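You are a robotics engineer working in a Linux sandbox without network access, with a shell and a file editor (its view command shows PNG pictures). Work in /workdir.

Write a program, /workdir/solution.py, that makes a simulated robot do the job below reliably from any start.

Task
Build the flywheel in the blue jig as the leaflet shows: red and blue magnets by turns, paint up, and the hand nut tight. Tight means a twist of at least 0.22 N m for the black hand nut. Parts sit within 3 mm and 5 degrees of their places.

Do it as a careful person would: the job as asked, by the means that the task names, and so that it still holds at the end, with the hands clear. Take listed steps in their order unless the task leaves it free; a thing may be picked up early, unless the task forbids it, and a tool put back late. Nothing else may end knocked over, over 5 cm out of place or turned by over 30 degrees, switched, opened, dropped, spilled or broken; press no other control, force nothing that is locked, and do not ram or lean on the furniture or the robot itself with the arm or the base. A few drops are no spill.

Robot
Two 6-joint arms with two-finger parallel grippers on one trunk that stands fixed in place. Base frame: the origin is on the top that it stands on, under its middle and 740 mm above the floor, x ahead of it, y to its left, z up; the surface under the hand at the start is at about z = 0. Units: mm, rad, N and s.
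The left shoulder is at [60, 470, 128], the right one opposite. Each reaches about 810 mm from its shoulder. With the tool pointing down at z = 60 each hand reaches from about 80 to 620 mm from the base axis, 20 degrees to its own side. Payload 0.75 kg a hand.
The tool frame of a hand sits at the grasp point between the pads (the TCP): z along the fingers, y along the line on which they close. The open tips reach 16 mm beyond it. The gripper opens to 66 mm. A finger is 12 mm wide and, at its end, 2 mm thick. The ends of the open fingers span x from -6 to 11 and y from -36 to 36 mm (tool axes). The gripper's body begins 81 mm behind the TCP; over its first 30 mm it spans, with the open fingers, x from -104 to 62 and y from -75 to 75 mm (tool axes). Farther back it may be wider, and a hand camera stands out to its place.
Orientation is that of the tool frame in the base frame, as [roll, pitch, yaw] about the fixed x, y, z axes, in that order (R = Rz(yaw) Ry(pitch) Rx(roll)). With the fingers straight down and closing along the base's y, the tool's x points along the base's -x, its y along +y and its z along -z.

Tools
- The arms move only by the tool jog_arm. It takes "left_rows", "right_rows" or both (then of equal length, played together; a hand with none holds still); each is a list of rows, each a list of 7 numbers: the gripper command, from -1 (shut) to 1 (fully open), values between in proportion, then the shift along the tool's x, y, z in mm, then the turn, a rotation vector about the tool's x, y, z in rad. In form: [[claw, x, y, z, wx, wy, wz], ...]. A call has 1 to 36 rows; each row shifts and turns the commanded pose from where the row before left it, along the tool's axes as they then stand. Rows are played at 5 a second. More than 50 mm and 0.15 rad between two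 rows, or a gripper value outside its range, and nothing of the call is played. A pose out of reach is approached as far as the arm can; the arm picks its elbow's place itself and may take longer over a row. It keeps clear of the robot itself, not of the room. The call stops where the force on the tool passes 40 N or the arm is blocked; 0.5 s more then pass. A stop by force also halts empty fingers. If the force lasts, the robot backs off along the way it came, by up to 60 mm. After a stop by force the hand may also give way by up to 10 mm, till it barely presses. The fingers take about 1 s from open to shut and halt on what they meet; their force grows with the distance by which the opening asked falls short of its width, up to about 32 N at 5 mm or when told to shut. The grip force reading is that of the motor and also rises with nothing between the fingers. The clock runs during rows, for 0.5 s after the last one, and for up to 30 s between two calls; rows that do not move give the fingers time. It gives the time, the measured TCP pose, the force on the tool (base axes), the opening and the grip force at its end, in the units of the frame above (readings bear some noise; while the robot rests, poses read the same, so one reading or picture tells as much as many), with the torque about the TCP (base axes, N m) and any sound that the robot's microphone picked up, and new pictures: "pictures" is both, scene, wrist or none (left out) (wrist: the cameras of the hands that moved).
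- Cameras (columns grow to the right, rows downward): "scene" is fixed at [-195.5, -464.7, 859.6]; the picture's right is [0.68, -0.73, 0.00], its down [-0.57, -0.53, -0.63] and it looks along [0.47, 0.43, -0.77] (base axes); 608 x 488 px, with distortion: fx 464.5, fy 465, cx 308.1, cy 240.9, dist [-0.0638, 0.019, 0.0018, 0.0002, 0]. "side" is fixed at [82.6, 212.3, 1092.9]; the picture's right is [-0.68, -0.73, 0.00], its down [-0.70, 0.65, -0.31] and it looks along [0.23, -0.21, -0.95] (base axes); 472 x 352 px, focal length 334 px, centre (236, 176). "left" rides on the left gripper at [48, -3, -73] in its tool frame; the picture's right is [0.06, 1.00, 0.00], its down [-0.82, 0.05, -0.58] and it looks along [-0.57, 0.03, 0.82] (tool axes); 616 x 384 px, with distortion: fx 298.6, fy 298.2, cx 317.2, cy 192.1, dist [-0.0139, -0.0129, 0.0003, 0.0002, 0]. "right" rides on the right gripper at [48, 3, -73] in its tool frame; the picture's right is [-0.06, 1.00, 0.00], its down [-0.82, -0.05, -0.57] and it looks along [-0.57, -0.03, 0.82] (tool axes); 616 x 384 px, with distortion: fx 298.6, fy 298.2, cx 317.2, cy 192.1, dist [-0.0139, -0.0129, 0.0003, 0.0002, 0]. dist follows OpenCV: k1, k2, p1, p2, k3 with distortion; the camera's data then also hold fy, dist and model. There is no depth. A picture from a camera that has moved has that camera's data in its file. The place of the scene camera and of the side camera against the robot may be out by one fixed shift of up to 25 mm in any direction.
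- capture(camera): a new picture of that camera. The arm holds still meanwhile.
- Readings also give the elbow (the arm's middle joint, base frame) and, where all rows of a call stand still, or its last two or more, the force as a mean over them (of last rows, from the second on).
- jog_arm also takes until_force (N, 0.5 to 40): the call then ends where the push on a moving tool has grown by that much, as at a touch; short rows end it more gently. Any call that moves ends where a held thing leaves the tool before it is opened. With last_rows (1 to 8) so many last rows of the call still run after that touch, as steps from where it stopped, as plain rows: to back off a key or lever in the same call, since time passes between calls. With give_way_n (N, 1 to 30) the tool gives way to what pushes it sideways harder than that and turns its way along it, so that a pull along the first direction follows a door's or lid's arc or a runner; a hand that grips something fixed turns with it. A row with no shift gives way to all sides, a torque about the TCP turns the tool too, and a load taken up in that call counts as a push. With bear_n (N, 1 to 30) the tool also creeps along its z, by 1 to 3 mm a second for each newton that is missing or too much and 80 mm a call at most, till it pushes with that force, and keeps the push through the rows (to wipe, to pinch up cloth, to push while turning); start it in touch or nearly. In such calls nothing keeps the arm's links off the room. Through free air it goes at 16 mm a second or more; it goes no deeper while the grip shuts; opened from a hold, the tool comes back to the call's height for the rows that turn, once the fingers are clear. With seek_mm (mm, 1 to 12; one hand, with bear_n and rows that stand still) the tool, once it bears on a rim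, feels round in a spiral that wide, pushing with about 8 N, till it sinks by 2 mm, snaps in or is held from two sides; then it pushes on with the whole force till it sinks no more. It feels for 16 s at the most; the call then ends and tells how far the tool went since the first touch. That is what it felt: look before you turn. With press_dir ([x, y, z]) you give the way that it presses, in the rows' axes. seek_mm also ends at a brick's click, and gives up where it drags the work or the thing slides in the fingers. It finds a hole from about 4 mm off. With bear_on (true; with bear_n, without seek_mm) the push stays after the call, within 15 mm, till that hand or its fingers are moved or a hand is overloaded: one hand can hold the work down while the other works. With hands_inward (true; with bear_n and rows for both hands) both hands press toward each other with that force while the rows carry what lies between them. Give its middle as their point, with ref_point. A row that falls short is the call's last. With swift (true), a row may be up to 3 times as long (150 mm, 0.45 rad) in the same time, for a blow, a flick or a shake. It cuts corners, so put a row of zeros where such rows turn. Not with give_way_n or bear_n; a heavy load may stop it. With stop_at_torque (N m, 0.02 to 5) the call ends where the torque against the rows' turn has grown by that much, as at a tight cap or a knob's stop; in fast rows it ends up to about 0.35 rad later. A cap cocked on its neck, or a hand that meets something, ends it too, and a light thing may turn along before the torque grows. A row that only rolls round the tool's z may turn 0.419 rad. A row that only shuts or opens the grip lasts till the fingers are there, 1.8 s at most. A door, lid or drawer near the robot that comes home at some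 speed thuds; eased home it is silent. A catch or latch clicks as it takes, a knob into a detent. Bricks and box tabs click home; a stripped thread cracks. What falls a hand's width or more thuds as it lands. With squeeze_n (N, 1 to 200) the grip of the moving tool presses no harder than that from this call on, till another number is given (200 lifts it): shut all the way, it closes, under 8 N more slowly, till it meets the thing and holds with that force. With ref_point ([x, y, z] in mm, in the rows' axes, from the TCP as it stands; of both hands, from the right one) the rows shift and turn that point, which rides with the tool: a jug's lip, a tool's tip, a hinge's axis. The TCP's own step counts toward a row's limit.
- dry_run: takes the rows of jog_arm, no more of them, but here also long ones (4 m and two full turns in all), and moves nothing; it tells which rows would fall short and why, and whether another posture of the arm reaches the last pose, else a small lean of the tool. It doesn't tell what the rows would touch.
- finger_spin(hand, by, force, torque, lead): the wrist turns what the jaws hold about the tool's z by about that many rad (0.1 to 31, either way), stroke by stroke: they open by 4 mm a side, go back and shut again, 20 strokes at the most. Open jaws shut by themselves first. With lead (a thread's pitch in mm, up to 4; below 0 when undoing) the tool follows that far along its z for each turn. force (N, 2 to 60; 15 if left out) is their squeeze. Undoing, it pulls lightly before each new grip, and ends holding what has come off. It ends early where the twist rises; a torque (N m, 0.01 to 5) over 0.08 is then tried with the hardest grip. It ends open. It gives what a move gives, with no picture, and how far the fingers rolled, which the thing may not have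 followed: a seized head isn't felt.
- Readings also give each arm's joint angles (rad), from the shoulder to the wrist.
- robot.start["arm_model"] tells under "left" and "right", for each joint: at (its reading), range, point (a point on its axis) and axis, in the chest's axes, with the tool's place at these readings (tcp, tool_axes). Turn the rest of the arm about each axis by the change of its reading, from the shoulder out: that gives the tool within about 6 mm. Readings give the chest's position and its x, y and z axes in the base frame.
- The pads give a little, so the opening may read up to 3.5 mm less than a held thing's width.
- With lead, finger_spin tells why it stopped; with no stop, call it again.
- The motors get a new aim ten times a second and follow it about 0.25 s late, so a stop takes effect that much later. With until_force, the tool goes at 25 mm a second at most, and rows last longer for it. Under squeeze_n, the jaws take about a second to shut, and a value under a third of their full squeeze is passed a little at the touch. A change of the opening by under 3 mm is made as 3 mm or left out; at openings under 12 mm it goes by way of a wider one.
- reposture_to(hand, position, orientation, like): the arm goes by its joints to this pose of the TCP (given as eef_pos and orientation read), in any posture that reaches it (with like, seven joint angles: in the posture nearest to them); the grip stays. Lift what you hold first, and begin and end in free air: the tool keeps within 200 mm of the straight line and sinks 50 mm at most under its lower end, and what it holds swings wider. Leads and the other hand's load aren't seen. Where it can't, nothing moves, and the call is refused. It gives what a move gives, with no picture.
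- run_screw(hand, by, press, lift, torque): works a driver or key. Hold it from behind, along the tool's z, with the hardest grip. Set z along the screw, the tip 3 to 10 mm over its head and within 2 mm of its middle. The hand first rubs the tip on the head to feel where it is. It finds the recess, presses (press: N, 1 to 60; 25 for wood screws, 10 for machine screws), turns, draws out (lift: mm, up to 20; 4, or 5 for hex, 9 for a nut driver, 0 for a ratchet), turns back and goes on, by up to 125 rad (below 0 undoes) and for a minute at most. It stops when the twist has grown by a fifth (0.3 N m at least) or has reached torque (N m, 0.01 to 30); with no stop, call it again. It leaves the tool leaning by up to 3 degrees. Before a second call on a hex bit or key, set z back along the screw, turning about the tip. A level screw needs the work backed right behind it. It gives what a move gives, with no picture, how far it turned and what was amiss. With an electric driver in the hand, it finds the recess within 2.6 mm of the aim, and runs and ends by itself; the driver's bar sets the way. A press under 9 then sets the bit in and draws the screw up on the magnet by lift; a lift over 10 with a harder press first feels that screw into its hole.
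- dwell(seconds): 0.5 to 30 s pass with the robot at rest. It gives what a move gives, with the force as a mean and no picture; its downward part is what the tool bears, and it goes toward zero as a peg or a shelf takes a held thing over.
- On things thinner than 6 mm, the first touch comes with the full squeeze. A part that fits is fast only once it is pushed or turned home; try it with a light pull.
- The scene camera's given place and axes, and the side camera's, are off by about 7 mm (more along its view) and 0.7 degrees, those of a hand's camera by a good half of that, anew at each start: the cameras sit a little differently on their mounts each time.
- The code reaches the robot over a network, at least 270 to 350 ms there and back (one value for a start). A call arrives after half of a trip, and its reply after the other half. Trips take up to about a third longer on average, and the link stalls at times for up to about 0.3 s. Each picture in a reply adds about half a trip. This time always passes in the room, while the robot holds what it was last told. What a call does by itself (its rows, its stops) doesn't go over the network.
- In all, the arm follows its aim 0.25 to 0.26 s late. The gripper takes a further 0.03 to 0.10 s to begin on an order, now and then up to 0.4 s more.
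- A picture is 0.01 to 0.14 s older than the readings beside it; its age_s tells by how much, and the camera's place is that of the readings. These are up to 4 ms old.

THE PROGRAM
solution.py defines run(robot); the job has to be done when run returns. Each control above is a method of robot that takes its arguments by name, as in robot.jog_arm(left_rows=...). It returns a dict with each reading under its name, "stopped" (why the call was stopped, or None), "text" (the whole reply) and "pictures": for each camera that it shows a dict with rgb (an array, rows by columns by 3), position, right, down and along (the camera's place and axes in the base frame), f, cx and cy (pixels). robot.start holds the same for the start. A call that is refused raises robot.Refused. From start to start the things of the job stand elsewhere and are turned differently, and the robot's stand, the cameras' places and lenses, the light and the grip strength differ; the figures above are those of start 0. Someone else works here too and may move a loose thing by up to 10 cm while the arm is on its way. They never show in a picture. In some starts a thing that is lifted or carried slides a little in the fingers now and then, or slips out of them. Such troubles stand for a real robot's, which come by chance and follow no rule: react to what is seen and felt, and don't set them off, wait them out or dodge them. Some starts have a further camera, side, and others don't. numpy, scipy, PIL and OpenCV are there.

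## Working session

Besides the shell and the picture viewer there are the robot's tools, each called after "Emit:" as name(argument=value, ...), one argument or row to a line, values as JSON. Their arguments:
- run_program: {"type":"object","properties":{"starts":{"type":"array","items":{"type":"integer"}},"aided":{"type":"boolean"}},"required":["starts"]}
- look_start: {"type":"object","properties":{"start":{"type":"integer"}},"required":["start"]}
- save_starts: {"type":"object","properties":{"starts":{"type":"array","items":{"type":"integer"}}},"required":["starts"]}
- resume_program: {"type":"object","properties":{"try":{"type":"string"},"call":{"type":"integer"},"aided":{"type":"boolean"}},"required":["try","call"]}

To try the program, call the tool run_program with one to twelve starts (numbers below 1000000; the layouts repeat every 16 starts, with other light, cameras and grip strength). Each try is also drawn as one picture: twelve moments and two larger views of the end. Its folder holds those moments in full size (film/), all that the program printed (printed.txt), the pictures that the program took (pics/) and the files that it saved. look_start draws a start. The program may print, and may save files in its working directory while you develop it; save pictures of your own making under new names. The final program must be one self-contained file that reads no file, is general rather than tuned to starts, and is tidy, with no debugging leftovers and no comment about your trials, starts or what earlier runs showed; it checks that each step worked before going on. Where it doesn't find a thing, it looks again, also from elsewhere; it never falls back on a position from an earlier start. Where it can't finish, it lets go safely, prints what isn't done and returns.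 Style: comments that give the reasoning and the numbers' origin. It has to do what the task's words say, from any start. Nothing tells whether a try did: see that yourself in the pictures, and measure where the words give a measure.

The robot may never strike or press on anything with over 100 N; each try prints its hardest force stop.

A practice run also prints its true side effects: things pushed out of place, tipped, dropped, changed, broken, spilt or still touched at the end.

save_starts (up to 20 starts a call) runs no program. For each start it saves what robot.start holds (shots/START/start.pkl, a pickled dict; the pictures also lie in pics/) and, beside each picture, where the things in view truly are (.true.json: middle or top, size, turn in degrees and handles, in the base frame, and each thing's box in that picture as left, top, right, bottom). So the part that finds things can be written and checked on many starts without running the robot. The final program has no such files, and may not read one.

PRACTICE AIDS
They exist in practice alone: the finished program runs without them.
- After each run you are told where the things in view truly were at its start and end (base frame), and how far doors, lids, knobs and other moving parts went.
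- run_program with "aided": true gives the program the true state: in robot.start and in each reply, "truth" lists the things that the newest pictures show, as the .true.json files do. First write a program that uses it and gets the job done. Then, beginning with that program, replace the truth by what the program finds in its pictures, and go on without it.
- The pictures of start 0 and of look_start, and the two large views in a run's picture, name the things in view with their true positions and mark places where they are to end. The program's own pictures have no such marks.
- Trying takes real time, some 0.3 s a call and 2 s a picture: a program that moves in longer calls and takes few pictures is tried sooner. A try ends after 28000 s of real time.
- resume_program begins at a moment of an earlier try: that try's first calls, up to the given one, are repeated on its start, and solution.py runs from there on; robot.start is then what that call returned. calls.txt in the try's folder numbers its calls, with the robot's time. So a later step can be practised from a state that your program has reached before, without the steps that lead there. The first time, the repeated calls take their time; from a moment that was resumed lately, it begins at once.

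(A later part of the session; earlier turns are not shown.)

```bash
cd /workdir; cat src/f_parts.py src/g_bench.py
```

```text
# ------------------------------------------------------------------- parts

def turns(n, period=2 * np.pi):
    return rot(2, np.arange(n) * period / n)


@dataclass
class Hold:
    """A way to grip: the point between the pads and the closing line's azimuths, in the part's frame;
    the width there, and how far below that point the tips reach."""
    point: tuple
    width: float
    dip: float
    azimuths: tuple = (0, 180)
    round_axis: bool = False  # the point goes round with the azimuth
    seats: bool = True  # the part can be set in with this hold
    cost: float = 0.
    spins: bool = False  # the part has to sit on the tool's own axis
    lean: float = 0.  # of the closing line, in degrees

    def fits(self, opening):
        """Whether shut fingers that read this opening hold the part. The pads give by a tenth to a fifth
        of a thin part's width, and by up to 3.5 mm."""
        return max(self.width - min(1.2 + .18 * self.width, 4.5), .8) < opening < self.width + 3

    @property
    def tips(self):
        """By how many degrees the part may tip about the tool's x. A ring that hangs by
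        its wall pries the jaws apart, and a part that is gripped askew may settle on the pads."""
        return np.arange(-12, 13, 3) if self.round_axis else np.unique([0, self.lean / 2, self.lean])


@dataclass(eq=False)
class Kind:
    """A sort of part. The heights are those over its seat."""
    name: str
    shape: Shape
    tint: str  # the colour to search for, if it has one
    symmetry: int  # how many turns make it look and fit the same
    holds: list
    mass: float  # kg, from the arm's sag
    hover: float  # the part and the fingers are clear of everything
    entry: float  # it meets its tight fit
    drops: tuple = (0,)  # it is let go where the fingers have room: as a rule, and at the most
    tumbled: tuple = ()  # the ways it can lie, other than upright
    laid: tuple = ()  # the ways in which it is let go to come to lie on its side
    mark: np.ndarray = None  # the few edges that tell its sixths of a turn apart
    tops: np.ndarray = None  # points at which it can be pressed home
    patience: int = 12  # how often it is tried in its fit before it is gripped anew

    @property
    def large(self):
        return bool(self.shape.radius > 30)

    def rise(self, pose):
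        """How high the highest point of its underside is, in a pose that is about upright."""
        return (apply(pose, self.shape.corners)[:, 2] - self.shape.corners[:, 2]).max()

    def looks(self, step, attitude=None):
        """Poses about the vertical through its middle that cover the ways it can look, `step` mm apart at its rim."""
        symmetry = self.symmetry if attitude is None else 1
        count = 1 if symmetry == ROUND else int(np.clip(2 * np.pi / symmetry * self.shape.radius / step, 3, 72))
        attitude = np.eye(4) if attitude is None else attitude
        lowest = apply(attitude, self.shape.corners)[:, 2].min()
        return turns(count, 2 * np.pi / symmetry) @ shift(*-apply(attitude, self.shape.middle)[:2], -lowest) @ attitude

    def leaning(self, pose, angles=(10, 20)):
        """The pose tipped every way by these angles (degrees), with its lowest point kept as high as it is."""
        poses = np.array([nudged(pose, np.r_[0, 0, 0, a * DEG * axis], self.shape.middle) for a in angles for axis in ring_of(1, 0, 8)])
        lowest = apply(poses, self.shape.corners)[..., 2].min(1)
        return shift(z=apply(pose, self.shape.corners)[:, 2].min() - lowest) @ poses

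    def turned(self, sighting, pose):
        """The pose turned by the sixths that put the part's mark where the picture shows it."""
        if self.mark is None:
            return pose
        sighting = copy(sighting)
        sighting.members = [(self.shape.marked(self.mark), np.eye(4))]
        log("     marks", np.array([sighting.slide(p, .1)[0] for p in pose @ turns(6)]), level=2)  #DEV
        return max(pose @ turns(6), key=lambda turned: sighting.slide(turned, .1)[0])


ROUND, ALL_ROUND, NOTCHES = 24, range(0, 360, 15), range(30, 360, 60)


def wall_holds(radius, z, width, dip, azimuths=ALL_ROUND):
    """Holds on a ring's wall, with the camera on either side."""
    return [Hold((radius * s, 0, z), width, dip, tuple(a + 90 - 90 * s for a in azimuths), round_axis=True) for s in (1, -1)]


def ring_of(radius, z, count, first=0.):
    return apply(rot(2, first * DEG) @ turns(count), (radius, 0, z))


def pitched(*angles):
    return tuple(rot(1, np.array(angles) * DEG))


def magnet_kind(colour):
    # The outer finger can't enter the cup, so a magnet is held by its top and falls the last 16 mm.
    # One that stands close to an arm's foot can only be gripped askew.
    return Kind(colour + " magnet", magnet_shape(colour), colour, 1,
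                [Hold((0, 0, 20.5), 6.2, 3.5), Hold((.3, 0, 14), 32.7, 5, (90, 270), seats=False, cost=1)]
                + [Hold((0, 0, 20), 6.6, 4, seats=False, cost=3, lean=lean) for lean in (-20, -14, 14, 20)],
                mass=.03, hover=42, entry=28.5, drops=(16, 18), tumbled=pitched(90, -90, 180), laid=pitched(90, -90, 110, -110),
                tops=ring_of(-.5, 24, 1), patience=7)


KINDS = {kind.name: kind for kind in (
    Kind("cup", CUP, "brass", 2, wall_holds(53.85, 17, 3.3, 7), mass=.57, hover=66, entry=5.7, mark=PIN_HOLES,
         tops=ring_of(27, 4, 6)),
    Kind("cage", CAGE, "green", 8, wall_holds(43.6, 22, 2, 3.5, range(0, 360, 45)), mass=.02, hover=45, entry=30, drops=(11, 14),
         tops=ring_of(43.6, 26, 8, 22.5)),
    # The bar is too long to be gripped end to end, so one that lies across the far end of the reach is gripped askew.
    Kind("bar", BAR, "orange", 2, [Hold((x, 0, 7), 24, 4, (90, 270), cost=abs(x) / 15) for x in (0, -20, 20)]
         + [Hold((0, 0, 8), 24.5, 4, (90, 270), seats=False, cost=3, lean=lean) for lean in (-14, 14)],
         mass=.08, hover=38, entry=24, tops=ring_of(22, 12, 2)),
    magnet_kind("red"), magnet_kind("blue"),
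    Kind("hub", HUB, "grey", 1, [Hold((0, 0, 16), 31, 6, ALL_ROUND)], mass=.22, hover=62, entry=23, mark=KEYWAY,
         tops=ring_of(28, 5, 6)),
    Kind("nut", NUT, "black", 6, [Hold((0, 0, 17), 34.5, 8, NOTCHES, spins=True), Hold((0, 0, 17), 34.5, 7, NOTCHES, seats=False)],
         mass=.03, hover=26, entry=10.7, drops=(8,)),
    Kind("liner", LINER, None, ROUND, wall_holds(43.75, 15.2, 7.4, 2.5), mass=.02, hover=32, entry=14.5, drops=(10.5,),
         tops=ring_of(44, 16, 12)),
    Kind("rivet", RIVET, None, ROUND, [Hold((0, 0, 19.5), 11, 4.5, ALL_ROUND)], mass=.01, hover=34, entry=17, drops=(7, 11),
         tumbled=pitched(80, 180), laid=pitched(80, 115, 130), tops=ring_of(0, 22, 1), patience=6))}


@dataclass(eq=False)
class Part:
    """`pose` is in the base frame for a loose part, in the jig's for a seated one, and in the tool's for a held one."""
    kind: Kind
    pose: np.ndarray
    likeness: float = 1.
    tries: int = 0  # at taking it up
    hold: Hold = None  # while it is held
    misses: int = 0  # at setting it in with this hold, or at finding it in its seat
    shunned: tuple = ()  # grips or views that have been tried
    seat: np.ndarray = None  # where the leaflet has it, once it is over its seat or in it
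    firm: bool = False  # it has been felt to be home, or tight
    checked: bool = False  # it has been seen to be

    def middle(self):
        return apply(self.pose, self.kind.shape.middle)

    def corners(self):
        return apply(self.pose, self.kind.shape.corners)

    def settle(self, pose):
        """Notes where in its play a part sits in its seat."""
        self.pose = shift(*pose[:2, 3], self.seat[2, 3]) @ rot(2, heading(pose))


@dataclass
class Step:
    """A step of the leaflet: a kind of part, its seats in the jig's frame, and the part that guides them."""
    name: str
    seats: np.ndarray
    guide: str = None


POCKETS = turns(8) @ shift(POCKET_RADIUS, 0, DISC_TOP + 5.5)
STEPS = [
    Step("cup", shift(z=[DISC_TOP])),
    Step("hub", shift(z=[DISC_TOP + 4])),
    # Opposite holes come first, as two rivets then line up the rest.
    Step("rivet", rot(2, np.array([90, 270, 30, 210, 150, 330]) * DEG) @ shift(27, 0, DISC_TOP - 8), "hub"),
    Step("cage", shift(z=[DISC_TOP + 4]), "cup"),
    Step("red magnet", POCKETS[0::2], "cage"),
    Step("blue magnet", POCKETS[1::2], "cage"),
    Step("liner", shift(z=[DISC_TOP + 15.5]), "cage"),
    Step("bar", shift(z=[DISC_TOP + 31.8]) @ rot(2, 90 * DEG)),
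    Step("nut", shift(z=[DISC_TOP + 43.8]))]


# ------------------------------------------------------------------- bench

def post(radius, height):
    return Shape([tube(0, radius, 0, height)], [arc(radius, z, step=radius / 3) for z in (0, height)])


# The robot's own feet, and the pole in its middle.
ROBOT_PARTS = [(post(52, 110), np.eye(4)), (post(35, 500), np.eye(4))] + [
    (shape, shift(*at[:2])) for at in SHOULDER.values() for shape in (post(108, 14), post(72, 130))]
# The parts lie within this box round the jig. Beyond it are the wall and other people's benches.
AREA = np.array([[-330, -540], [390, 500]])
WALLS = Shape([block(415, 999, -999, 999, 0, 999), block(250, 999, -999, -640, 0, 400)])


def peaks(image, least):
    """Pixel positions of the local maxima over `least`, highest first."""
    rows, columns = np.nonzero((image >= cv2.dilate(image, np.ones((7, 7)))) & (image > least))
    return np.c_[columns, rows][np.argsort(-image[rows, columns])]


def blobs(picture, evidence, radius, least=25):
    """Where the evidence gathers in patches the size of a thing with this radius (mm), on the table."""
    scale = picture.focal[0] / norm(picture.ground(picture.centre, 0) - picture.pose[:3, 3]).clip(120, 1200)
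    step = int(1 + radius * scale / 12)
    small = cv2.resize(evidence, None, fx=1 / step, fy=1 / step, interpolation=cv2.INTER_AREA).astype(np.float32)
    return (peaks(cv2.GaussianBlur(small, (0, 0), .6 * radius * scale / step), least) + .5) * step - .5


class Bench:
    """Where everything is, as far as it has been seen."""

    def __init__(self, calibration):
        self.calibration = calibration
        self.fixtures = {}  # shapes by name; the calibration keeps their places
        self.leaflet = None
        self.loose, self.seated = [], []
        self.doubtful = {name: [] for name in KINDS}  # finds that came next in the survey
        self.mistaken = []  # parts that a closer look didn't bear out

    def jig(self):
        return self.calibration.place("jig")

    def assembly(self, but=None):
        return [(JIG, np.eye(4))] + [(part.kind.shape, part.pose) for part in self.seated if part is not but]

    def built(self, but=None):
        """The jig with all that is in it, in the base frame."""
        return [(shape, self.jig() @ pose) for shape, pose in self.assembly(but)]

    def has(self, name):
        return any(part.kind.name == name for part in self.seated)

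    def guide(self, step):
        return next((part for part in self.seated if part.kind.name == step.guide), None)

    def offset(self, step):
        """How far the part that guides a step's parts, and with it their seats, is from where the leaflet has it."""
        guide = self.guide(step)
        return guide.pose @ inverse(guide.seat) if guide else np.eye(4)

    def free_seats(self, step):
        """The step's free seats, in each turn that fits."""
        taken = [part.seat for part in self.seated if part.kind.name == step.name]
        free = [seat for seat in step.seats if all(norm((seat - other)[:3, 3]) > 1 for other in taken)]
        free = free[:max(DEV_LIMITS.get(step.name, 99) - len(taken), 0)]  #DEV
        return (np.reshape(free, (-1, 1, 4, 4)) @ turns(KINDS[step.name].symmetry)).reshape(-1, 4, 4)

    @contextmanager
    def without(self, part):
        """The bench as it will be once that part has been taken."""
        loose, self.loose = self.loose, [other for other in self.loose if other is not part]
        yield
        self.loose = loose

    def racks(self):
        return [(shape, self.calibration.place(name)) for name, shape in self.fixtures.items() if name != "jig"]

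    def furniture(self):
        """What never holds a part. Until the leaflet is found it is taken to stand as near as it can."""
        if "jig" not in self.fixtures:
            return ROBOT_PARTS
        return ROBOT_PARTS + [(LEAFLET, self.jig() @ shift(190) if self.leaflet is None else self.leaflet)]

    def obstacles(self, but=None):
        found = self.furniture() + self.racks() + [(p.kind.shape, p.pose) for p in self.loose if p is not but]
        if "jig" in self.fixtures:
            found += self.built(but) + [(WALLS, self.jig())]
        return found

    def screens(self, point, but=None):
        """What may hide a thing at this point."""
        return [(shape, pose) for shape, pose in self.obstacles(but)
                if norm(apply(pose, shape.middle) - point) < shape.radius + 50 and shape is not WALLS]

    def hidden(self, points, eye, but=None):
        """Which of the points something hides from the eye."""
        hidden = np.zeros(len(points), bool)
        for shape, pose in self.obstacles(but):
            back = inverse(pose)
            hidden |= shape.hides(apply(back, points), apply(back, eye))
        return hidden

    def holds(self, point):
        local = apply(inverse(self.jig()), point)[:2]
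        return (AREA[0] < local).all() and (local < AREA[1]).all()

    def tops(self, points):
        """How high the jig, what is in it or a rack stands under each of these points."""
        heights = np.arange(1, 75)
        columns = (points[:, None] * (1, 1, 0) + np.outer(heights - .5, UP)).reshape(-1, 3)
        solid = np.zeros(len(columns), bool)
        for shape, pose in self.built() + self.racks():
            if norm((points - apply(pose, shape.middle))[:, :2]).min() < shape.bound:
                solid |= shape.distance(apply(inverse(pose), columns)) < 0
        return (solid.reshape(len(points), -1) * heights).max(1)

    def floors(self, point, thin):
        """The heights at which a part could rest near this point. A thin one stands in
        a rack's slot, which is as deep as the rack's flanges are high."""
        around = point + grid([-7, 0, 7], [-7, 0, 7], [0])
        tops = self.tops(around)
        for shape, pose in self.racks() * thin:
            tops[shape.distance(apply(inverse(pose), around * (1, 1, 0) + UP)) < 0] = FLANGE_TOP
        return np.unique(tops)

    def sight(self, view, name, screens=(), but=None):
        """Fits a fixed thing, the jig with all that is in it, where the calibration expects it."""
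        shape, pose = self.fixtures[name], self.calibration.place(name)
        sighting = view.update().sighting(self.assembly(but) if name == "jig" else shape, screens)
        doubt = 2 * view.doubt(apply(pose, shape.middle), name) + spread(1, .7, .2, .3)
        rough = doubt[2] > 5
        poses = [shift(z=h * doubt[2]) @ pose @ rot(2, a * doubt[5]) for h, a in grid(*[(-.7, 0, .7) if rough else [0]] * 2)]
        fits = [sighting.refine(start, doubt, pose, COARSE if rough else FINE)
                for _, start in sighting.search(poses, 1.3 * norm(doubt[:2 + rough]), keep=2)]
        return sighting, max(fits, key=lambda fit: fit.support)

    def measure(self, view, name):
        """Takes a fixed thing into the calibration if it shows well in the view."""
        if view.update().share(self.fixtures[name], self.calibration.place(name)) < .4:
            return False
        sighting, fit = self.sight(view, name)
        log("  measure", name, view.hand, "%.2f %.2f" % (fit.support, fit.seen))  #DEV
        if fit.support < .6 or fit.seen < .4:
            return False
        self.calibration.add(view.hand, view.q, sighting, fit, name)
        self.calibration.solve(2)
        return True

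    def spot_jig(self, picture):
        """The jig's pose in a picture from any camera, as (support, pose). Of the two ways
        round that it looks alike, it stands with its key toward the worker."""
        sighting, best = Sighting(picture, picture.pose, JIG), (0, None)
        for uv in blobs(picture, picture.colour("blue") * picture.free, 80)[:4]:
            point = picture.ground(uv, PLATE_TOP)
            pose = sighting.search(shift(*point[:2]) @ rot(2, -np.pi / 2) @ turns(30, np.pi), 80)[0][1]
            fit = sighting.refine(pose, spread(20, 20, 3, 4), tolerances=COARSE)
            if fit.seen > .55 and fit.support > best[0] and 100 < point[0] < 550 and abs(point[1]) < 400:
                best = fit.support, shift(*fit.pose[:2, 3]) @ rot(2, heading(fit.pose))
        picture.forget()
        return best

    def add_fixture(self, name, shape, pose):
        self.fixtures[name] = shape
        self.calibration.add_place(name, pose)

    def find_leaflet(self, views):
        """The leaflet stands somewhere behind the jig, facing the worker. Its distance is told by its size,
        not by the table's height. That is good to about 4 mm, so it is taken to stand that much nearer."""
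        middle, fits = self.jig() @ shift(210), []
        poses = [middle @ shift(0, y) @ rot(2, a * DEG) for y, a in grid([-70, 0, 70], range(-10, 11, 2))]
        for view in views:
            if view.update().share(LEAFLET, middle) > .3:
                sighting = view.sighting(LEAFLET)
                rough = sighting.search(poses, 60)[0][1]
                near = [rough @ shift(z=z) @ rot(2, a * DEG) for z, a in grid([-16, -8, 0, 8, 16], [-2, 0, 2])]
                fits.append(sighting.best(near, 35, spread(20, 10, 1, 3), keep=2))
                view.picture.forget()
        fit = max(fits, key=lambda f: f.mark, default=None)
        if fit and fit.mark > .2:
            x, y, z = fit.pose[:3, 3]
            self.leaflet = shift(x - z * np.tan(LEAFLET_LEAN) - 4, y) @ rot(2, heading(fit.pose))

    def find_rack(self, views, name, shape):
        """The racks are cream and screwed down square to the jig."""
        found = []
        for view in views:
            picture, sighting = view.update().picture, view.sighting(shape)
            for uv in blobs(picture, picture.colour("cream") * self.unexplained(view), shape.radius * .7, 15)[:3]:
                point = picture.ground(uv, RACK_TOP)
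                if self.holds(point) and all(rack.distance(apply(inverse(at), point)) > 10 for rack, at in self.racks()):
                    likeness, pose = sighting.search([shift(*point[:2]) @ rot(2, heading(self.jig()))], 60)[0]
                    fit = sighting.refine(pose, spread(3, 2, .5, 2))
                    found.append((likeness * fit.support * (fit.seen > .55), fit.pose))
            picture.forget()
        mark, pose = max(found, key=lambda f: f[0], default=(0, None))
        if mark > .3:
            self.add_fixture(name, shape, pose)

    def unexplained(self, view, jig_known=True):
        """The pixels that show neither the fingers nor anything known."""
        picture, mask = view.picture, view.picture.free.copy()
        for shape, pose in self.furniture() + [(p.kind.shape, p.pose) for p in self.loose] + self.built() * jig_known:
            picture.cover(apply(inverse(picture.pose) @ pose, shape.corners), mask, 3)
        return mask

    def clutter(self, view, mask):
        """How surely each pixel of the mask lies among edges of all directions that no fixed thing accounts for."""
        picture, mask = view.picture, mask.copy()
        for shape, pose in self.racks():
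            for screw in shape.screws:
                picture.cover(apply(inverse(picture.pose) @ pose, arc(4.5, screw[2], *screw[:2])[:, :3]), mask, 1)
        for members, pose in self.racks() + [(self.assembly(), self.jig())]:
            sighting = view.sighting(members)
            uv, normals = sighting.drawn(pose, sighting.edges(pose))
            for ends in (uv[:, None] + normals[:, None, ::-1] * [[-4, 4], [4, -4]])[picture.inside(uv)]:
                cv2.polylines(mask, [ends.round().astype(np.int32)], False, 0, 4)
        mask = cv2.erode(mask, np.ones((3, 3)))
        # Grain gives weak edges everywhere; only what stands out of it counts.
        pairs = [cv2.subtract(np.maximum(*picture.edge_maps[k:k + 2]), 70) * mask for k in range(0, DIRECTIONS, 2)]
        near = np.sort([cv2.GaussianBlur(cv2.dilate(pair, np.ones((5, 5))), (0, 0), 3) for pair in pairs], 0)
        return (near[0] // 2 + near[1] // 2) * mask

    def hints(self, view, kind, thorough):
        """Places at which this view may show a part of the kind. A thorough search includes the jig."""
        picture, shape, mask = view.picture, kind.shape, self.unexplained(view)
        radius, height = norm(shape.corners[:, :2]).max(), shape.middle[2]
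        if kind.large and not kind.tint:  # a smooth, pale ring gives no hint, so every place is tried
            points = apply(self.jig(), grid(*(np.arange(*ends, radius) for ends in AREA.T), [height]))
            points = list(points[picture.sees(points)])
        else:
            evidence = picture.colour(kind.tint) * mask if kind.tint else self.clutter(view, mask)
            points = [picture.ground(uv, height) for uv in blobs(picture, evidence, radius, 8 if kind.large else 20)[:10]]
        if thorough and view.share(JIG, self.jig()) > .2:
            for uv in blobs(picture, self.clutter(view, self.unexplained(view, False) - mask), radius, 12)[:8]:
                ray = np.array([picture.ground(uv, z) for z in range(74, 0, -2)])
                points.append(ray[np.argmax(ray[:, 2] < self.tops(ray) + 6)])
        return [p for p in points if self.holds(p) and norm(p - picture.pose[:3, 3]) < 520]

    def standings(self, kind, point, attitude):
        """For each floor near the point, poses that cover the ways a part may look there, upright or in that attitude."""
        looks = kind.looks(5, attitude)
        return [shift(*point[:2], z) @ looks for z in self.floors(point, attitude is None and bool(kind.tumbled))]

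    def possible(self, kind, pose, but=None):
        """Whether there is room for a part of the kind, and something to rest on. This tells
        a small part from the stud, a screw, the corner of another part or a drawing in the leaflet."""
        corners = apply(pose, kind.shape.corners)
        if kind.large:
            solid = self.furniture() + self.built() + self.racks()
            return all(shape.distance(apply(inverse(at), corners)).min() > -6 for shape, at in solid)
        core, gap = apply(pose, kind.shape.core), corners[:, 2].min()
        taken, sure = np.zeros(len(core), bool), [(p.kind.shape, p.pose) for p in self.loose if p is not but and p.likeness > .45]
        for shape, at in self.furniture() + self.built() + self.racks() + sure:
            if norm(apply(at, shape.middle) - core[0]) < shape.bound + 50:
                local = apply(inverse(at), core)
                taken |= (shape.distance(local) < 0) & (shape.hollows.distance(local) > 0 if shape.hollows else True)
                taken |= (norm(local[:, None] - shape.screws) < 6).any(1)
                gap = min(gap, shape.distance(apply(inverse(at), corners)).min())
        log("     overlap %.2f gap %.1f" % (taken.mean(), gap), level=2)  #DEV
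        self.dev = taken.mean(), gap  #DEV
        return taken.mean() < .15 and gap < 4

    def candidates(self, view, kind, thorough=False):
        """What looks like a part of the kind in this view, as (likeness, pose, view). A thorough search includes tumbled ones."""
        shape, found = kind.shape, []
        for point in self.hints(view.update(), kind, thorough):
            sighting = view.sighting(shape, self.screens(point))
            for attitude in (None, *kind.tumbled * thorough):
                likeness, pose = sighting.search(np.vstack(self.standings(kind, point, attitude)), .6 * shape.radius + 4)[0]
                if likeness > .12 and self.possible(kind, pose):
                    found.append((likeness * (1 if attitude is None else .9), pose, view))
        view.picture.forget()
        return found

    def judge(self, kind, candidates, views):
        """The candidates as parts, the likeliest first. Each is judged by all the views
        that have a free sight of it, since stains and shadows fit in few."""
        shape, parts = kind.shape, []
        for likeness, pose, source in sorted(candidates, key=lambda f: -f[0])[:40]:
            point = apply(pose, shape.middle)
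            done = parts + [part for part in self.mistaken + self.loose if part.kind is kind]
            if any(norm((part.middle() - point)[:2]) < .6 * shape.radius + 4 for part in done):
                continue
            screens, marks = self.screens(point), [.3]
            for view in views:
                sighting = view.sighting(shape, screens)
                near = norm(point - sighting.eye) < 520
                if view is source or near and view.share(shape, pose) > .9 and len(sighting.edges(pose)) > 15:
                    marks.append(sighting.slide(pose, 3 + 2 * norm((view.doubt(point) + source.doubt(point))[:3]))[0])
            parts.append(Part(kind, pose, (np.mean(marks) + likeness) / 2))
        for view in views:
            view.picture.forget()
        return [part for part in sorted(parts, key=lambda p: -p.likeness) if part.likeness > .22]

    def scan(self, views, kind, wanted):
        """Takes the likeliest parts of the kind in these views into the list of loose ones."""
        parts = self.judge(kind, [found for view in views for found in self.candidates(view, kind)], views)
        self.loose += parts[:wanted]
        self.doubtful[kind.name] = parts[wanted:2 * wanted + 1]
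```

```bash
cd /workdir; cat src/h_planner.py src/e_arms.py
```

```text
# ---------------------------------------------------------------- planning

SLACK = .055  # the hand may lean 3 degrees more than meant, so what is far from the tips needs more room
LONGEST_REACH = 594.  # of the wrist from the shoulder, with the elbow still a little bent
RELEASE = 4.  # how far the fingers open to let go; less than 3 mm isn't carried out
VIEW_RAY = np.array([-np.sin(22 * DEG), 0, np.cos(22 * DEG)])  # the middle of what the fingers leave free
# Points of the tool, each with the distance that the robot keeps between it and the lowest 47 mm
# of the shoulder's upright axis. Mapped with dry_run, to about 8 mm.
GUARDS = np.array([(0, -42, -12, 124), (0, 42, -12, 124), (0, -42, -76, 143), (0, 42, -76, 143), (0, 0, -150, 175)])


def swept_points(opening, held=None):
    """Points of the hand and of what it holds, each with the room that it needs."""
    points = hand_points(opening)
    points = np.c_[points, SLACK * (TIP - points[:, 2])]
    return points if held is None else np.vstack([points, np.c_[held.corners(), np.zeros(len(held.corners()))][::2]])


def clearance(tools, points, obstacles, table=0., enough=20):
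    """For each pose of the tool, how near these points of it come to the table or an obstacle."""
    world, slack = apply(tools, points[:, :3]), points[:, 3] + np.zeros((len(tools), 1))
    room, low, high = world[..., 2] - table, world.min((0, 1)), world.max((0, 1))
    for shape, pose in obstacles:
        middle, bound = apply(pose, shape.middle), shape.bound + enough
        if norm(np.clip(middle, low, high) - middle) < bound:
            near = world[..., 2] < apply(pose, shape.corners)[:, 2].max() + enough + slack if bound < 1e3 else room < 1e4
            near[near] = norm(world[near] - middle) < bound + slack[near]
            room[near] = np.minimum(room[near], shape.distance(apply(inverse(pose), world[near])))
    return (room - slack).min(-1)


def foot_room(hand, tools):
    """How far poses of the tool are from where the robot would hold it back, to guard the arm's own foot."""
    points = apply(tools, GUARDS[:, :3]) - SHOULDER[hand] * (1, 1, 0)
    points[..., 2] = np.maximum(points[..., 2] - 47, 0)
    return (norm(points) - GUARDS[:, 3]).min(-1)


def lean_cost(tools):
    return ((np.pi - tilt(tools)) / (25 * DEG)) ** 2


def shoulder_load(hand, kind, poses):
    return 9.81e-3 * kind.mass * norm((poses[..., :3, 3] - SHOULDER[hand])[..., :2])


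def room_cost(room, least=.4, wanted=4.5):
    return np.where(room < least, np.inf, 3 * np.clip(1 - room / wanted, 0, 1) ** 2)


def cheapest(costs, extra, batch=60, budget=900):
    """The index with the least sum of `costs` and `extra(indices)`, and that sum. `extra` is slow
    and never negative, so it is asked only about those that can still win by a margin."""
    order, best = np.argsort(costs), (None, np.inf)
    for first in range(0, len(order), batch):
        some = order[first:first + batch]
        some = some[costs[some] < best[1] - .1]
        if not len(some) or first > budget and best[0] is not None:
            break
        totals = costs[some] + extra(some)
        if totals.min() < best[1]:
            best = some[totals.argmin()], totals.min()
    return best


def hold_poses(hold, part, pitches):
    """The tool's poses for a hold, at each pitch about each of its closing lines that lies about level."""
    turned = part.pose @ rot(2, np.array(hold.azimuths) * DEG)
    turned = turned[abs(turned[:, 2, 0]) < max(.15, abs(turned[:, 2, 0]).min() + .01)]
    points = apply(turned, hold.point) if hold.round_axis else apply(part.pose, hold.point) + np.zeros((len(turned), 1))
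    y = turned[:, :3, 0]
    z = unit(y * y[:, 2:] - UP)
    level = shift(*points.T)
    level[:, :3, :3] = np.stack([np.cross(y, z), y, z], -1) @ rot(0, hold.lean * DEG)[:3, :3]
    if hold.spins:
        return level @ shift(z=hold.dip - TIP)
    # The lowest corner of the pad lies `dip` under the point, though above the part's floor, and the
    # point is midway across the pad at its height.
    dip = np.clip(points[:, 2] - part.corners()[:, 2].min() - .8, 1, hold.dip)[:, None]
    c, s = np.cos(pitches), np.sin(pitches)
    corner = np.where(s > 0, PAD_FAR, PAD_NEAR)
    near = dip / (c + NEAR_SLOPE * s)
    far = dip / (c - FAR_SLOPE * s)
    across = np.minimum(dip / (abs(s) + 1e-9), PAD_NEAR - PAD_FAR)  # along the tip's edge, then up the other side
    near = np.where(s > 0, near * (1 - across * abs(s) / dip), near)
    far = np.where(s > 0, far, far * (1 - across * abs(s) / dip))
    x = corner + np.where(s > 0, across, -across) / 2 + (NEAR_SLOPE * near - FAR_SLOPE * far) / 2
    return (level[:, None] @ rot(1, pitches) @ shift(-x, 0, (near + far) / 2 - TIP)).reshape(-1, 4, 4)


@dataclass
class Plan:
    """How a part is taken and where it is put."""
    hand: str
    hold: Hold
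    grip: np.ndarray  # the tool's pose in the part's frame
    opening: float
    goal: int  # which of the poses asked for
    cost: float
    spot: np.ndarray = None  # where it is stood on the table, if it doesn't go straight to its seat


class Planner:
    def __init__(self, calibration, bench):
        self.calibration, self.bench = calibration, bench

    def posture_cost(self, hand, tools, rises=(0, 40), burden=0.):
        """Near its limits an arm follows badly, and a strongly turned wrist is the least well calibrated.
        The shoulder stalls at about 12 N m, of which `burden` comes from the load."""
        tools = shift(z=np.array(rises))[:, None] @ tools
        q = self.calibration.joints(hand, tools)
        margin, room = joint_margin(q).min(0), foot_room(hand, tools).min(0)
        folded = np.clip(1 - to_polar(q[0])[:, 1] / 200, 0, 1)
        strain = np.maximum(weight_torques(hand, q[0])[:, 1] + burden - 10, 0) / 1.6
        costs = (3 * np.clip(1 - margin / .4, 0, 1) ** 2 + 6 * np.clip(1 - room / 30, 0, 1) ** 2 + 8 * folded ** 2
                 + 3 * strain ** 2 + .5 * (q[0, :, 5] / np.pi) ** 2 + .3 * q[0, :, 3] ** 2)
        return np.where((margin < .06) | (room < 2) | (strain > 1), np.inf, costs)

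    def grips(self, hand, part, seating):
        """The ways in which the hand can take the part, as (cost, hold, opening, tool in the part's frame).
        Of those that the part's symmetry makes the same, only the best is kept."""
        if part.hold:
            return [(0, part.hold, part.hold.width, inverse(part.pose))] * (part.hold.seats or not seating)
        upright, burden = tilt(part.pose) < 20 * DEG, shoulder_load(hand, part.kind, part.pose)
        pitches = (np.arange(-40, 41, 10) if upright else np.arange(-50, 51, 4)) * DEG
        obstacles, found = self.bench.obstacles(but=part) + [(part.kind.shape, part.pose)], {}
        for number, hold in enumerate(part.kind.holds):
            tools = hold_poses(hold, part, pitches)
            slope = abs(tools[:, 2, 1])
            costs = hold.cost + lean_cost(tools) + 6 * slope + self.posture_cost(hand, tools, burden=burden)
            for tried in part.shunned:
                costs += 2 * (norm(difference(tried, tools)[:, 3:]) < .6)
            costs[slope > .75] = np.inf
            tools, costs = tools[costs < np.inf], costs[costs < np.inf]
            if not len(tools) or seating and not hold.seats:
                continue
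            grips = inverse(part.pose) @ tools
            azimuths = np.arctan2(grips[:, 1, 1], grips[:, 0, 1]) + .01
            keys = np.c_[azimuths % (2 * np.pi / part.kind.symmetry) // .26, np.arctan2(grips[:, 2, 0], -grips[:, 2, 2]) // .06 + .5]
            for gap in (5, 2.5):
                # The tips may come right down to the table; the soft arm takes no harm from a touch.
                rooms = clearance(tools, swept_points(hold.width + 2 * gap), obstacles, table=-3)
                for key, cost, grip in zip(keys, costs + room_cost(rooms), grips):
                    if cost < found.get((number, *key), (np.inf,))[0]:
                        found[(number, *key)] = cost, hold, hold.width + 2 * gap, grip
                tight = rooms < 2
                tools, costs, keys, grips = tools[tight], costs[tight], keys[tight], grips[tight]
                if not tight.any():
                    break
        return list(found.values())

    def plan(self, hand, part, grips, goals, goal_costs):
        """The best way for the hand to bring the part into one of these poses by one of these grips, or None."""
        if not grips:
            return None
        tools = (goals @ np.array([g[3] for g in grips])[:, None]).reshape(-1, 4, 4)
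        costs = (np.array([g[0] for g in grips])[:, None] + goal_costs).ravel() + lean_cost(tools)
        worth = np.argsort(costs)[:6000]
        worth = worth[tilt(tools[worth]) > np.pi - 52 * DEG]
        if not len(worth):
            return None
        burdens = shoulder_load(hand, part.kind, goals)[worth % len(goals)]
        costs = costs[worth] + self.posture_cost(hand, tools[worth], burden=burdens)
        obstacles = self.bench.obstacles(but=part)

        def tightness(some):
            widths = np.array([grips[i // len(goals)][1].width for i in worth[some]])
            rooms = np.zeros(len(some))
            for width in set(widths):
                same = widths == width
                rooms[same] = clearance(tools[worth[some[same]]], swept_points(width + RELEASE), obstacles, table=-3)
            return room_cost(rooms)

        best, cost = cheapest(costs, tightness)
        if best is not None:
            _, hold, opening, grip = grips[worth[best] // len(goals)]
            return Plan(hand, hold, grip, opening, worth[best] % len(goals), cost)

    def free_spots(self, hands, radius, but=None):
        """Places on the table, the best first, with room for a part and in easy reach of these hands."""
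        jig = self.bench.jig()
        spots = apply(jig, grid(range(-240, 200, 15), range(-400, 460, 15), [1]))
        rooms = clearance(shift(*spots.T), np.zeros((1, 4)), self.bench.obstacles(but), table=-1e3, enough=radius + 60)
        reach = np.array([norm(spots - SHOULDER[hand] * (1, 1, 0)) for hand in hands])
        costs = (norm(spots - jig[:3, 3]) / 400 + 3 * np.clip(1 - (rooms - radius) / 60, 0, 1) ** 2
                 + (np.clip(abs(reach - 380) - 90, 0, None) ** 2).sum(0) / 50 ** 2)
        costs[rooms < radius + 9] = np.inf
        chosen = []
        for i in np.argsort(costs)[:400]:
            if costs[i] < np.inf and all(norm(spots[i] - spot) > 40 for spot in chosen):
                chosen.append(spots[i] - UP)
        return chosen[:8]

    def stagings(self, hand, part, attitude=None):
        """Yields plans that put the part on a free place, upright or in that attitude."""
        kind, grips = part.kind, self.grips(hand, part, False)
        for spot in self.free_spots({hand, "right"}, norm(kind.shape.corners[:, :2]).max(), part):
            poses, costs = shift(*spot) @ turns(18) @ kind.looks(99, attitude)[0], np.zeros(18)
            if attitude is not None:
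                # A part on its side is stood up by a hand that leans halfway toward its top, which has to be possible.
                tools = shift(*spot) @ downward(np.arctan2(-poses[:, 1, 2], -poses[:, 0, 2]), 48 * DEG) @ shift(z=-TIP)
                rooms = clearance(tools, swept_points(45), self.bench.obstacles(part), table=-1e3)
                costs = 3 * self.posture_cost(hand, tools) + room_cost(rooms, 5, 20)
            plan = self.plan(hand, part, grips, poses, costs)
            if plan:
                plan.spot = poses[plan.goal]
                yield plan

    def camera_poses(self, hand, point, distances, yaws, pitches):
        """Tool poses that show the point in the free part of the picture, and their distances."""
        distance, yaw, pitch = grid(distances, yaws, pitches).T
        target = self.calibration.mount(hand)[:3, 3] + distance[:, None] * VIEW_RAY
        return shift(*point) @ downward(yaw, pitch) @ shift(*-target.T), distance

    def view_pose(self, hand, points, distance, like, but=None, slant=0., unlike=()):
        """A pose from which to see the points from about that far, turned as nearly as may be like `like`.
        The line of sight leans by `slant` or more, and differs from those of the cameras `unlike`."""
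        middle = points.mean(0)
        tools, distances = self.camera_poses(hand, middle, distance * np.array([1, 1.25, 1.6, 2.1, 2.7]),
                                             np.arange(0, 360, 15) * DEG, np.arange(-20, 61, 10) * DEG)
        eyes = apply(tools, self.calibration.mount(hand)[:3, 3])
        costs = (self.posture_cost(hand, tools, [0]) + 5 * np.log(distances / distance) + lean_cost(tools) / 4
                 + norm(difference(like, tools)[:, 3:]) * (.7 if slant else 2)
                 + 12 * np.maximum(slant - np.arccos(unit(eyes - middle)[:, 2]), 0))
        for camera in unlike:
            costs += 8 * np.maximum(.8 - norm(unit(eyes - middle) - unit(camera[:3, 3] - middle)), 0)
        obstacles = self.bench.obstacles(but)

        def blocked(some):
            hidden = np.array([self.bench.hidden(points, eye, but).mean() for eye in eyes[some]])
            return room_cost(clearance(tools[some], swept_points(FULL_OPENING), obstacles, table=15), 8, 20) + 6 * hidden

        best = cheapest(costs, blocked, batch=8)[0]
        return None if best is None else tools[best]

    def press_pose(self, hand, point, but):
        """A pose in which the tips of the shut fingers are on the point, or None."""
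        tools = shift(*point) @ downward(*grid(np.arange(0, 360, 15), [-10, 0, 10]).T * DEG) @ shift(-PAD_MIDDLE, 0, -TIP)
        rooms = clearance(shift(z=2) @ tools, swept_points(0), self.bench.obstacles(but))
        costs = self.posture_cost(hand, tools) + 4 * lean_cost(tools) + room_cost(rooms, -1, 2.5)
        return tools[costs.argmin()] if costs.min() < np.inf else None

    def lookouts(self, hand, height):
        """Poses all over the hand's reach from which to search the table."""
        bearing, r, yaw, pitch = grid(np.arange(-100, 101, 14) * DEG, range(140, 600, 65),
                                      np.array([-80, -40, 0, 40, 80]) * DEG, np.array([-22, 5]) * DEG).T
        tools = shift(*SHOULDER[hand][:2], height) @ rot(2, bearing) @ shift(r) @ downward(yaw, pitch)
        tools = tools[self.posture_cost(hand, tools, [0]) < 2]
        return tools[clearance(tools, swept_points(FULL_OPENING), self.bench.obstacles()) > 15]

    def raised(self, hand, tool, points, level):
        """Joints along a straight rise that takes all the points above `level`; at full stretch the wrist draws in."""
        rise = max(0, level - apply(tool, points[:, :3])[:, 2].min())
        tools = shift(z=np.linspace(0, rise, 5)) @ tool
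        wrists = tools[:, :3, 3] - HAND_LENGTH * tool[:3, 2] - SHOULDER[hand]
        excess = norm(wrists[:, :2]) - np.sqrt(np.maximum(max(LONGEST_REACH, norm(wrists[0])) ** 2 - wrists[:, 2] ** 2, 0))
        tools[:, :2, 3] -= unit(wrists[:, :2]) * np.maximum(excess, 0)[:, None]
        return self.calibration.joints(hand, tools)

    def route(self, hand, start, goal, points):
        """Joints along a way from one pose to the other: up, across as low as is clear, and down.
        The lowest level passes over any part that hasn't been seen; low is best for one that slips."""
        obstacles, best = [(shape.filled, pose) for shape, pose in self.bench.obstacles()], (-np.inf, None)
        for level in (48, 80, 102, 140, 200, 290):
            up, down = (self.raised(hand, tool, points, level) for tool in (start, goal))
            ends = to_polar(np.array([up[-1], down[-1]]))
            for pull in (0, 90, 200):
                # The steps are short enough that no finger can skip over the stud.
                along = np.linspace(0, 1, 5 + int((abs(ends[1] - ends[0]) @ (500, 1, 1, 50, 100, 50) + 4.7 * pull) / 14))[:, None]
                polar = ends[0] + along * (ends[1] - ends[0])
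                polar[:, 1] -= np.minimum(pull, np.maximum(polar[:, 1] - 180, 0)) * np.minimum(np.sin(np.pi * along[:, 0]) * 1.5, 1)
                across = from_polar(polar)
                tools = self.calibration.tool(hand, across)
                rooms = np.minimum(clearance(tools, points, obstacles, table=24), foot_room(hand, tools))
                if joint_margin(across).min() < min(0, joint_margin(across[[0, -1]]).min()) - .01:
                    continue
                # Beside a tall thing, no level gives more room than the ends have.
                ends_room = rooms[[0, -1]].min() if level > 100 else np.inf
                if rooms.min() > max(min(12, ends_room - 1), 0):
                    return np.vstack([up, across, down[::-1]])
                if rooms.min() > max(best[0], min(0, ends_room - 2)) + 1:
                    best = rooms.min(), np.vstack([up, across, down[::-1]])
        if best[1] is None:
            raise Trouble("there is no clear way")
        return best[1]


# -------------------------------------------------------------------- arms

class Trouble(Exception):
    """Something didn't work out, and may be tried again."""
    def __init__(self, text):  #DEV
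        super().__init__(text)  #DEV
        log("trouble:", text)  #DEV


class Defeat(Exception):
    """There is nothing left to try."""


def read_pose(reply, hand):
    pose = shift(*reply[hand + "_eef_pos"])
    pose[:3, :3] = Rotation.from_euler("xyz", reply[hand + "_orientation"]).as_matrix()
    return pose


class Arm:
    """One arm's readings and commands.

    Each joint is a spring with friction. It sags under the weight on it, and it trails its command by a
    play against the way that it moves, so the commands lead by both. Rows are steps from a commanded pose
    that the robot doesn't tell; a Kalman filter keeps track of it by where the moves end."""

    # Fitted to several hundred moves with and without a load; in rad, or in rad per N m.
    PLAY, PLAY_RATE, DROOP, GIVE, SCATTER = 1e-3 * np.array([
        [2.4, 2.5, 0, 2.5, 4.5, 2.6],  # half the play ...
        [0, 1.4, 1.6, 0, 0, 0],  # ... and how it grows with the torque
        [0, 2.4, 1.8, 0, 0, 0],  # sag under the arm's own weight, which the robot mostly makes up for
        [17, 4.3, 4, 25, 18, 80],  # sag under a load
        [.8, 1.5, 2.5, .8, 1.8, 1.2]])  # what is left unexplained after a slow move
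    SMALLEST = 5e-4  # a joint that is this near its goal (rad) is better left alone
    # A row's limits are 50 mm and 0.15 rad, or 0.419 rad where it only rolls.
    ROW_SHIFT, ROW_TURN, ROW_ROLL = 48, .145, .4

    def __init__(self, hand, reply):
        self.hand, self.asked, self.load = hand, FULL_OPENING, []
        self.read(reply)
        self.start_anew()

    def read(self, reply):
        self.q = solve_joints(self.hand, read_pose(reply, self.hand))
        self.opening, self.twist = reply[self.hand + "_grip_width"], reply[self.hand + "_moment"][2]

    def yielding(self, q):
        """Each joint's sag and half its play."""
        own, load = weight_torques(self.hand, q), weight_torques(self.hand, q, self.load)
        return self.DROOP * own + self.GIVE * load, self.PLAY + self.PLAY_RATE * abs(own + load)

    def start_anew(self):
        """At the start and after a stop, all that is known is that each joint rests within its play."""
        sag, play = self.yielding(self.q)
        J = jacobian(self.hand, self.q) * (play + 2e-3)
        self.sent, self.doubt = forward(self.hand, self.q - sag), J @ J.T

    def timed(self, path, pace):
        """The path's joints row by row, at up to `pace` mm a row. The arm slows for corners, which it
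        would else cut, and comes to rest gently so that it doesn't run on."""
        poses = forward(self.hand, path)
        steps = difference(poses[:-1], poses[1:])
        # Turns of the tool and of the arm's heavy joints count as lengths, too.
        lengths = np.max([norm(steps[:, :3]), 340 * norm(steps[:, 3:]), 250 * abs(np.diff(path, axis=0))[:, :3].max(1)], 0)
        way, moving = np.r_[0, np.cumsum(lengths)], norm(steps[:, :3]) > .05
        directions = unit(steps[moving, :3])
        corners = way[:-1][moving][1:][(directions[1:] * directions[:-1]).sum(1) < .7]
        along = np.linspace(0, way[-1] + 1e-6, 200)
        squares = [25 + 30 * along, 4 + 10 * along[::-1], *(64 + 30 * abs(along - corner) for corner in corners)]
        times = np.cumsum(along[1] / np.minimum(np.sqrt(np.min(squares, 0)), pace))
        at = np.interp(np.linspace(times[0], times[-1], int(times[-1]) + 2), times, along)
        return np.array([np.interp(at, way, joint) for joint in path.T]).T

    def steps(self, path, pace):
        """The rows' shifts and turns that take the joints' readings along the path. The first row only takes
        up the play. A joint that needn't move is held in the middle of its play, where it exerts no force."""
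        targets = self.timed(np.vstack([self.q, path]), pace)
        away = abs(targets - self.q) > self.SMALLEST
        targets = np.where(away.any(0), targets, self.q)
        self.before, self.way = self.q, np.sign(targets - self.q)[away.argmax(0), range(6)]
        poses = [self.sent]
        for before, target, sag, play in zip([self.q, *targets], targets, *self.yielding(targets)):
            self.way = np.clip(self.way + (target - before) / self.SMALLEST, -1, 1)
            command = target - sag + self.way * play
            command[2] = max(command[2], ELBOW_OFFSET + .05)
            step = difference(poses[-1], forward(self.hand, command))
            pieces = int(max(norm(step[:3]) / self.ROW_SHIFT, norm(step[3:]) / self.ROW_TURN)) + 1
            poses += [nudged(poses[-1], step * (k + 1) / pieces) for k in range(pieces)]
        poses = np.array(poses)
        self.goal = targets[-1]  #DEV
        # A turn that the command is out by becomes a shift over the way, and the model errs anew in a new posture.
        lever, J = np.eye(6), jacobian(self.hand, targets[-1]) * self.SCATTER
        lever[:3, 3:] = np.cross(poses[-1, :3, 3] - poses[0, :3, 3], np.eye(3))
        self.doubt = lever @ self.doubt @ lever.T + J @ J.T * min(.1 + 2 * abs(targets - self.q).max(), 1)
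        self.sent = poses[-1]
        return difference(np.eye(4), inverse(poses[:-1]) @ poses[1:])

    def learn(self, pace):
        """Takes in where a move ended that touched nothing. Only a joint at the end of its play tells
        anything, and after a fast move it may have run on."""
        moved = self.q - self.before
        way = np.where(self.way == 0, np.sign(moved) * (abs(moved) > 2 * self.SMALLEST), self.way)
        sag, play = self.yielding(self.q)
        scatter = self.SCATTER * (1 + pace / 40) + .03 * (1 - abs(way))
        H = np.linalg.inv(jacobian(self.hand, self.q))
        gain = self.doubt @ H.T @ np.linalg.inv(H @ self.doubt @ H.T + np.diag(scatter ** 2))
        self.sent = nudged(self.sent, gain @ (self.q - sag + way * play - solve_joints(self.hand, self.sent)))
        self.doubt = self.doubt - gain @ H @ self.doubt


class View:
    """A hand camera's picture with the readings that go with it."""

    def __init__(self, calibration, arm, data):
        self.calibration, self.hand, self.q, self.opening = calibration, arm.hand, arm.q, arm.opening
        self.data, self.picture = data, Picture(data)
        self.mount = calibration.mount(self.hand)
        for corners in finger_hulls(self.opening):
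            self.picture.cover(apply(inverse(self.mount), corners))
        self.update()

    def update(self):
        """Places the camera by the calibration as it now stands."""
        self.tool = self.calibration.tool(self.hand, self.q)
        self.picture.pose = self.tool @ self.calibration.mount(self.hand)
        return self

    def sighting(self, members, screens=()):
        return Sighting(self.picture, self.picture.pose, members, screens)

    def in_hand(self, shape, screens):
        screens = [(finger_shape(self.opening), np.eye(4))] + [(s, inverse(self.tool) @ pose) for s, pose in screens]
        return Sighting(self.picture, self.mount, shape, screens, held=True)

    def share(self, shape, pose):
        """How much of the shape's edges would lie in the free part of the picture."""
        return self.picture.sees(apply(pose, shape.edges[:, :3])).mean()

    def doubt(self, point, name=None):
        """How far off the calibration may put a thing seen at this point."""
        return self.calibration.doubt(self.hand, self.q, apply(inverse(self.picture.pose), point), name)


class Rig:
    """The robot, moved in true poses."""

    def __init__(self, robot):
        self.robot, start = robot, robot.start
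        self.arms = {hand: Arm(hand, start) for hand in SIDE}
        self.calibration = Calibration({hand: inverse(read_pose(start, hand)) @ Picture(start["pictures"][hand]).pose
                                        for hand in SIDE})
        self.view = None

    def place_camera(self, hand, data):
        """Finds where the camera sits from the open fingers in its picture; it is most off along its view."""
        mount = self.calibration.nominal[hand]
        sighting = Sighting(Picture(data), mount, finger_shape(self.arms[hand].opening), held=True)
        found = sighting.search([shift(*mount[:3, 2] * k) for k in range(-24, 25, 2)], 14, keep=3)
        fit = max((sighting.refine(pose, spread(6, 6, .5, .5), np.eye(4), COARSE[2:]) for _, pose in found),
                  key=lambda f: f.support)
        if fit.support > .8:
            self.calibration.add_fingers(hand, sighting, fit)
            self.calibration.solve(3)
        return fit.support > .8

    def tool(self, hand):
        return self.calibration.tool(hand, self.arms[hand].q)

    def take_in(self, hand, reply):
        for arm in self.arms.values():
            arm.read(reply)
        if hand in (reply.get("pictures") or {}):
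            if self.view:
                self.view.picture.forget()
            self.view = View(self.calibration, self.arms[hand], reply["pictures"][hand])

    def send(self, hand, steps, look=False, **stops):
        """Plays these steps with the grip as last asked for. Returns whether one of the given stops ended them."""
        arm = self.arms[hand]
        rows = np.c_[np.full(len(steps), np.clip(2 * arm.asked / FULL_OPENING - 1, -1, 1)), steps].tolist()
        for first in range(0, len(rows), 36):
            shown = {"pictures": "wrist"} if look and first + 36 >= len(rows) else {}
            try:
                reply = self.robot.jog_arm(**{hand + "_rows": rows[first:first + 36]}, **shown, **stops)
            except self.robot.Refused as refusal:
                arm.start_anew()
                raise Trouble(f"a move was refused: {refusal}") from None
            self.take_in(hand, reply)
            if reply["stopped"]:
                arm.start_anew()
                if stops and "torque" in reply["stopped"]:
                    return True
                raise Trouble(f"the arm stopped: {reply['stopped']}")
            if "out of reach" in reply["text"]:
                arm.start_anew()
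                raise Trouble("the arm fell short")
        return False

    def follow(self, hand, path, pace, opening=None, look=False, touching=False):
        """Moves along a path of joint readings. `touching`: the hand or its load may meet something."""
        arm = self.arms[hand]
        arm.asked = arm.asked if opening is None else opening
        # The arm follows 0.25 s late and a picture is up to 0.14 s old, so give both a row to come to rest.
        rows = np.vstack([arm.steps(path, pace), np.zeros((int(look), 6))])
        self.send(hand, rows, look)
        log("    move", len(rows), "miss", pose_text(difference(forward(hand, arm.goal), forward(hand, arm.q))), "dq", ((arm.q - arm.goal) * 1e3).round(1), "way", arm.way.round(1), "w", arm.opening, level=2)  #DEV
        if not touching:
            arm.learn(pace)

    def straight(self, hand, poses, pace, **options):
        """Moves the tool in straight lines through these poses."""
        poses = [self.tool(hand), *np.reshape(poses, (-1, 4, 4))]
        tools = [nudged(a, difference(a, b) * k / 6) for a, b in zip(poses, poses[1:]) for k in range(1, 7)]
        path = self.calibration.joints(hand, np.array(tools))
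        if joint_margin(path[-1]) < -.05 or abs(np.diff(path, axis=0)).max() > 1:
            raise Trouble("a pose is out of reach")
        self.follow(hand, path, pace, **options)

    def roll(self, hand, angle, lead=0., pace=1., look=False, **stops):
        """Turns the last joint alone, at that share of its full pace, and follows a thread of that lead (mm a turn)."""
        arm, count = self.arms[hand], int(abs(angle) / (pace * Arm.ROW_ROLL)) + 1
        step = np.array([0, 0, lead / (2 * np.pi), 0, 0, 1]) * angle
        arm.sent = arm.sent @ shift(z=step[2]) @ rot(2, angle)
        return self.send(hand, np.vstack([np.tile(step / count, (count, 1)), np.zeros(6)]), look, **stops)

    def grip(self, hand, opening, look=False):
        """Moves the fingers alone and returns the opening that they come to."""
        self.arms[hand].asked = opening
        self.send(hand, np.zeros((1, 6)), look)
        return self.arms[hand].opening

    def look(self, hand):
        self.grip(hand, self.arms[hand].asked, look=True)
        return self.view
```

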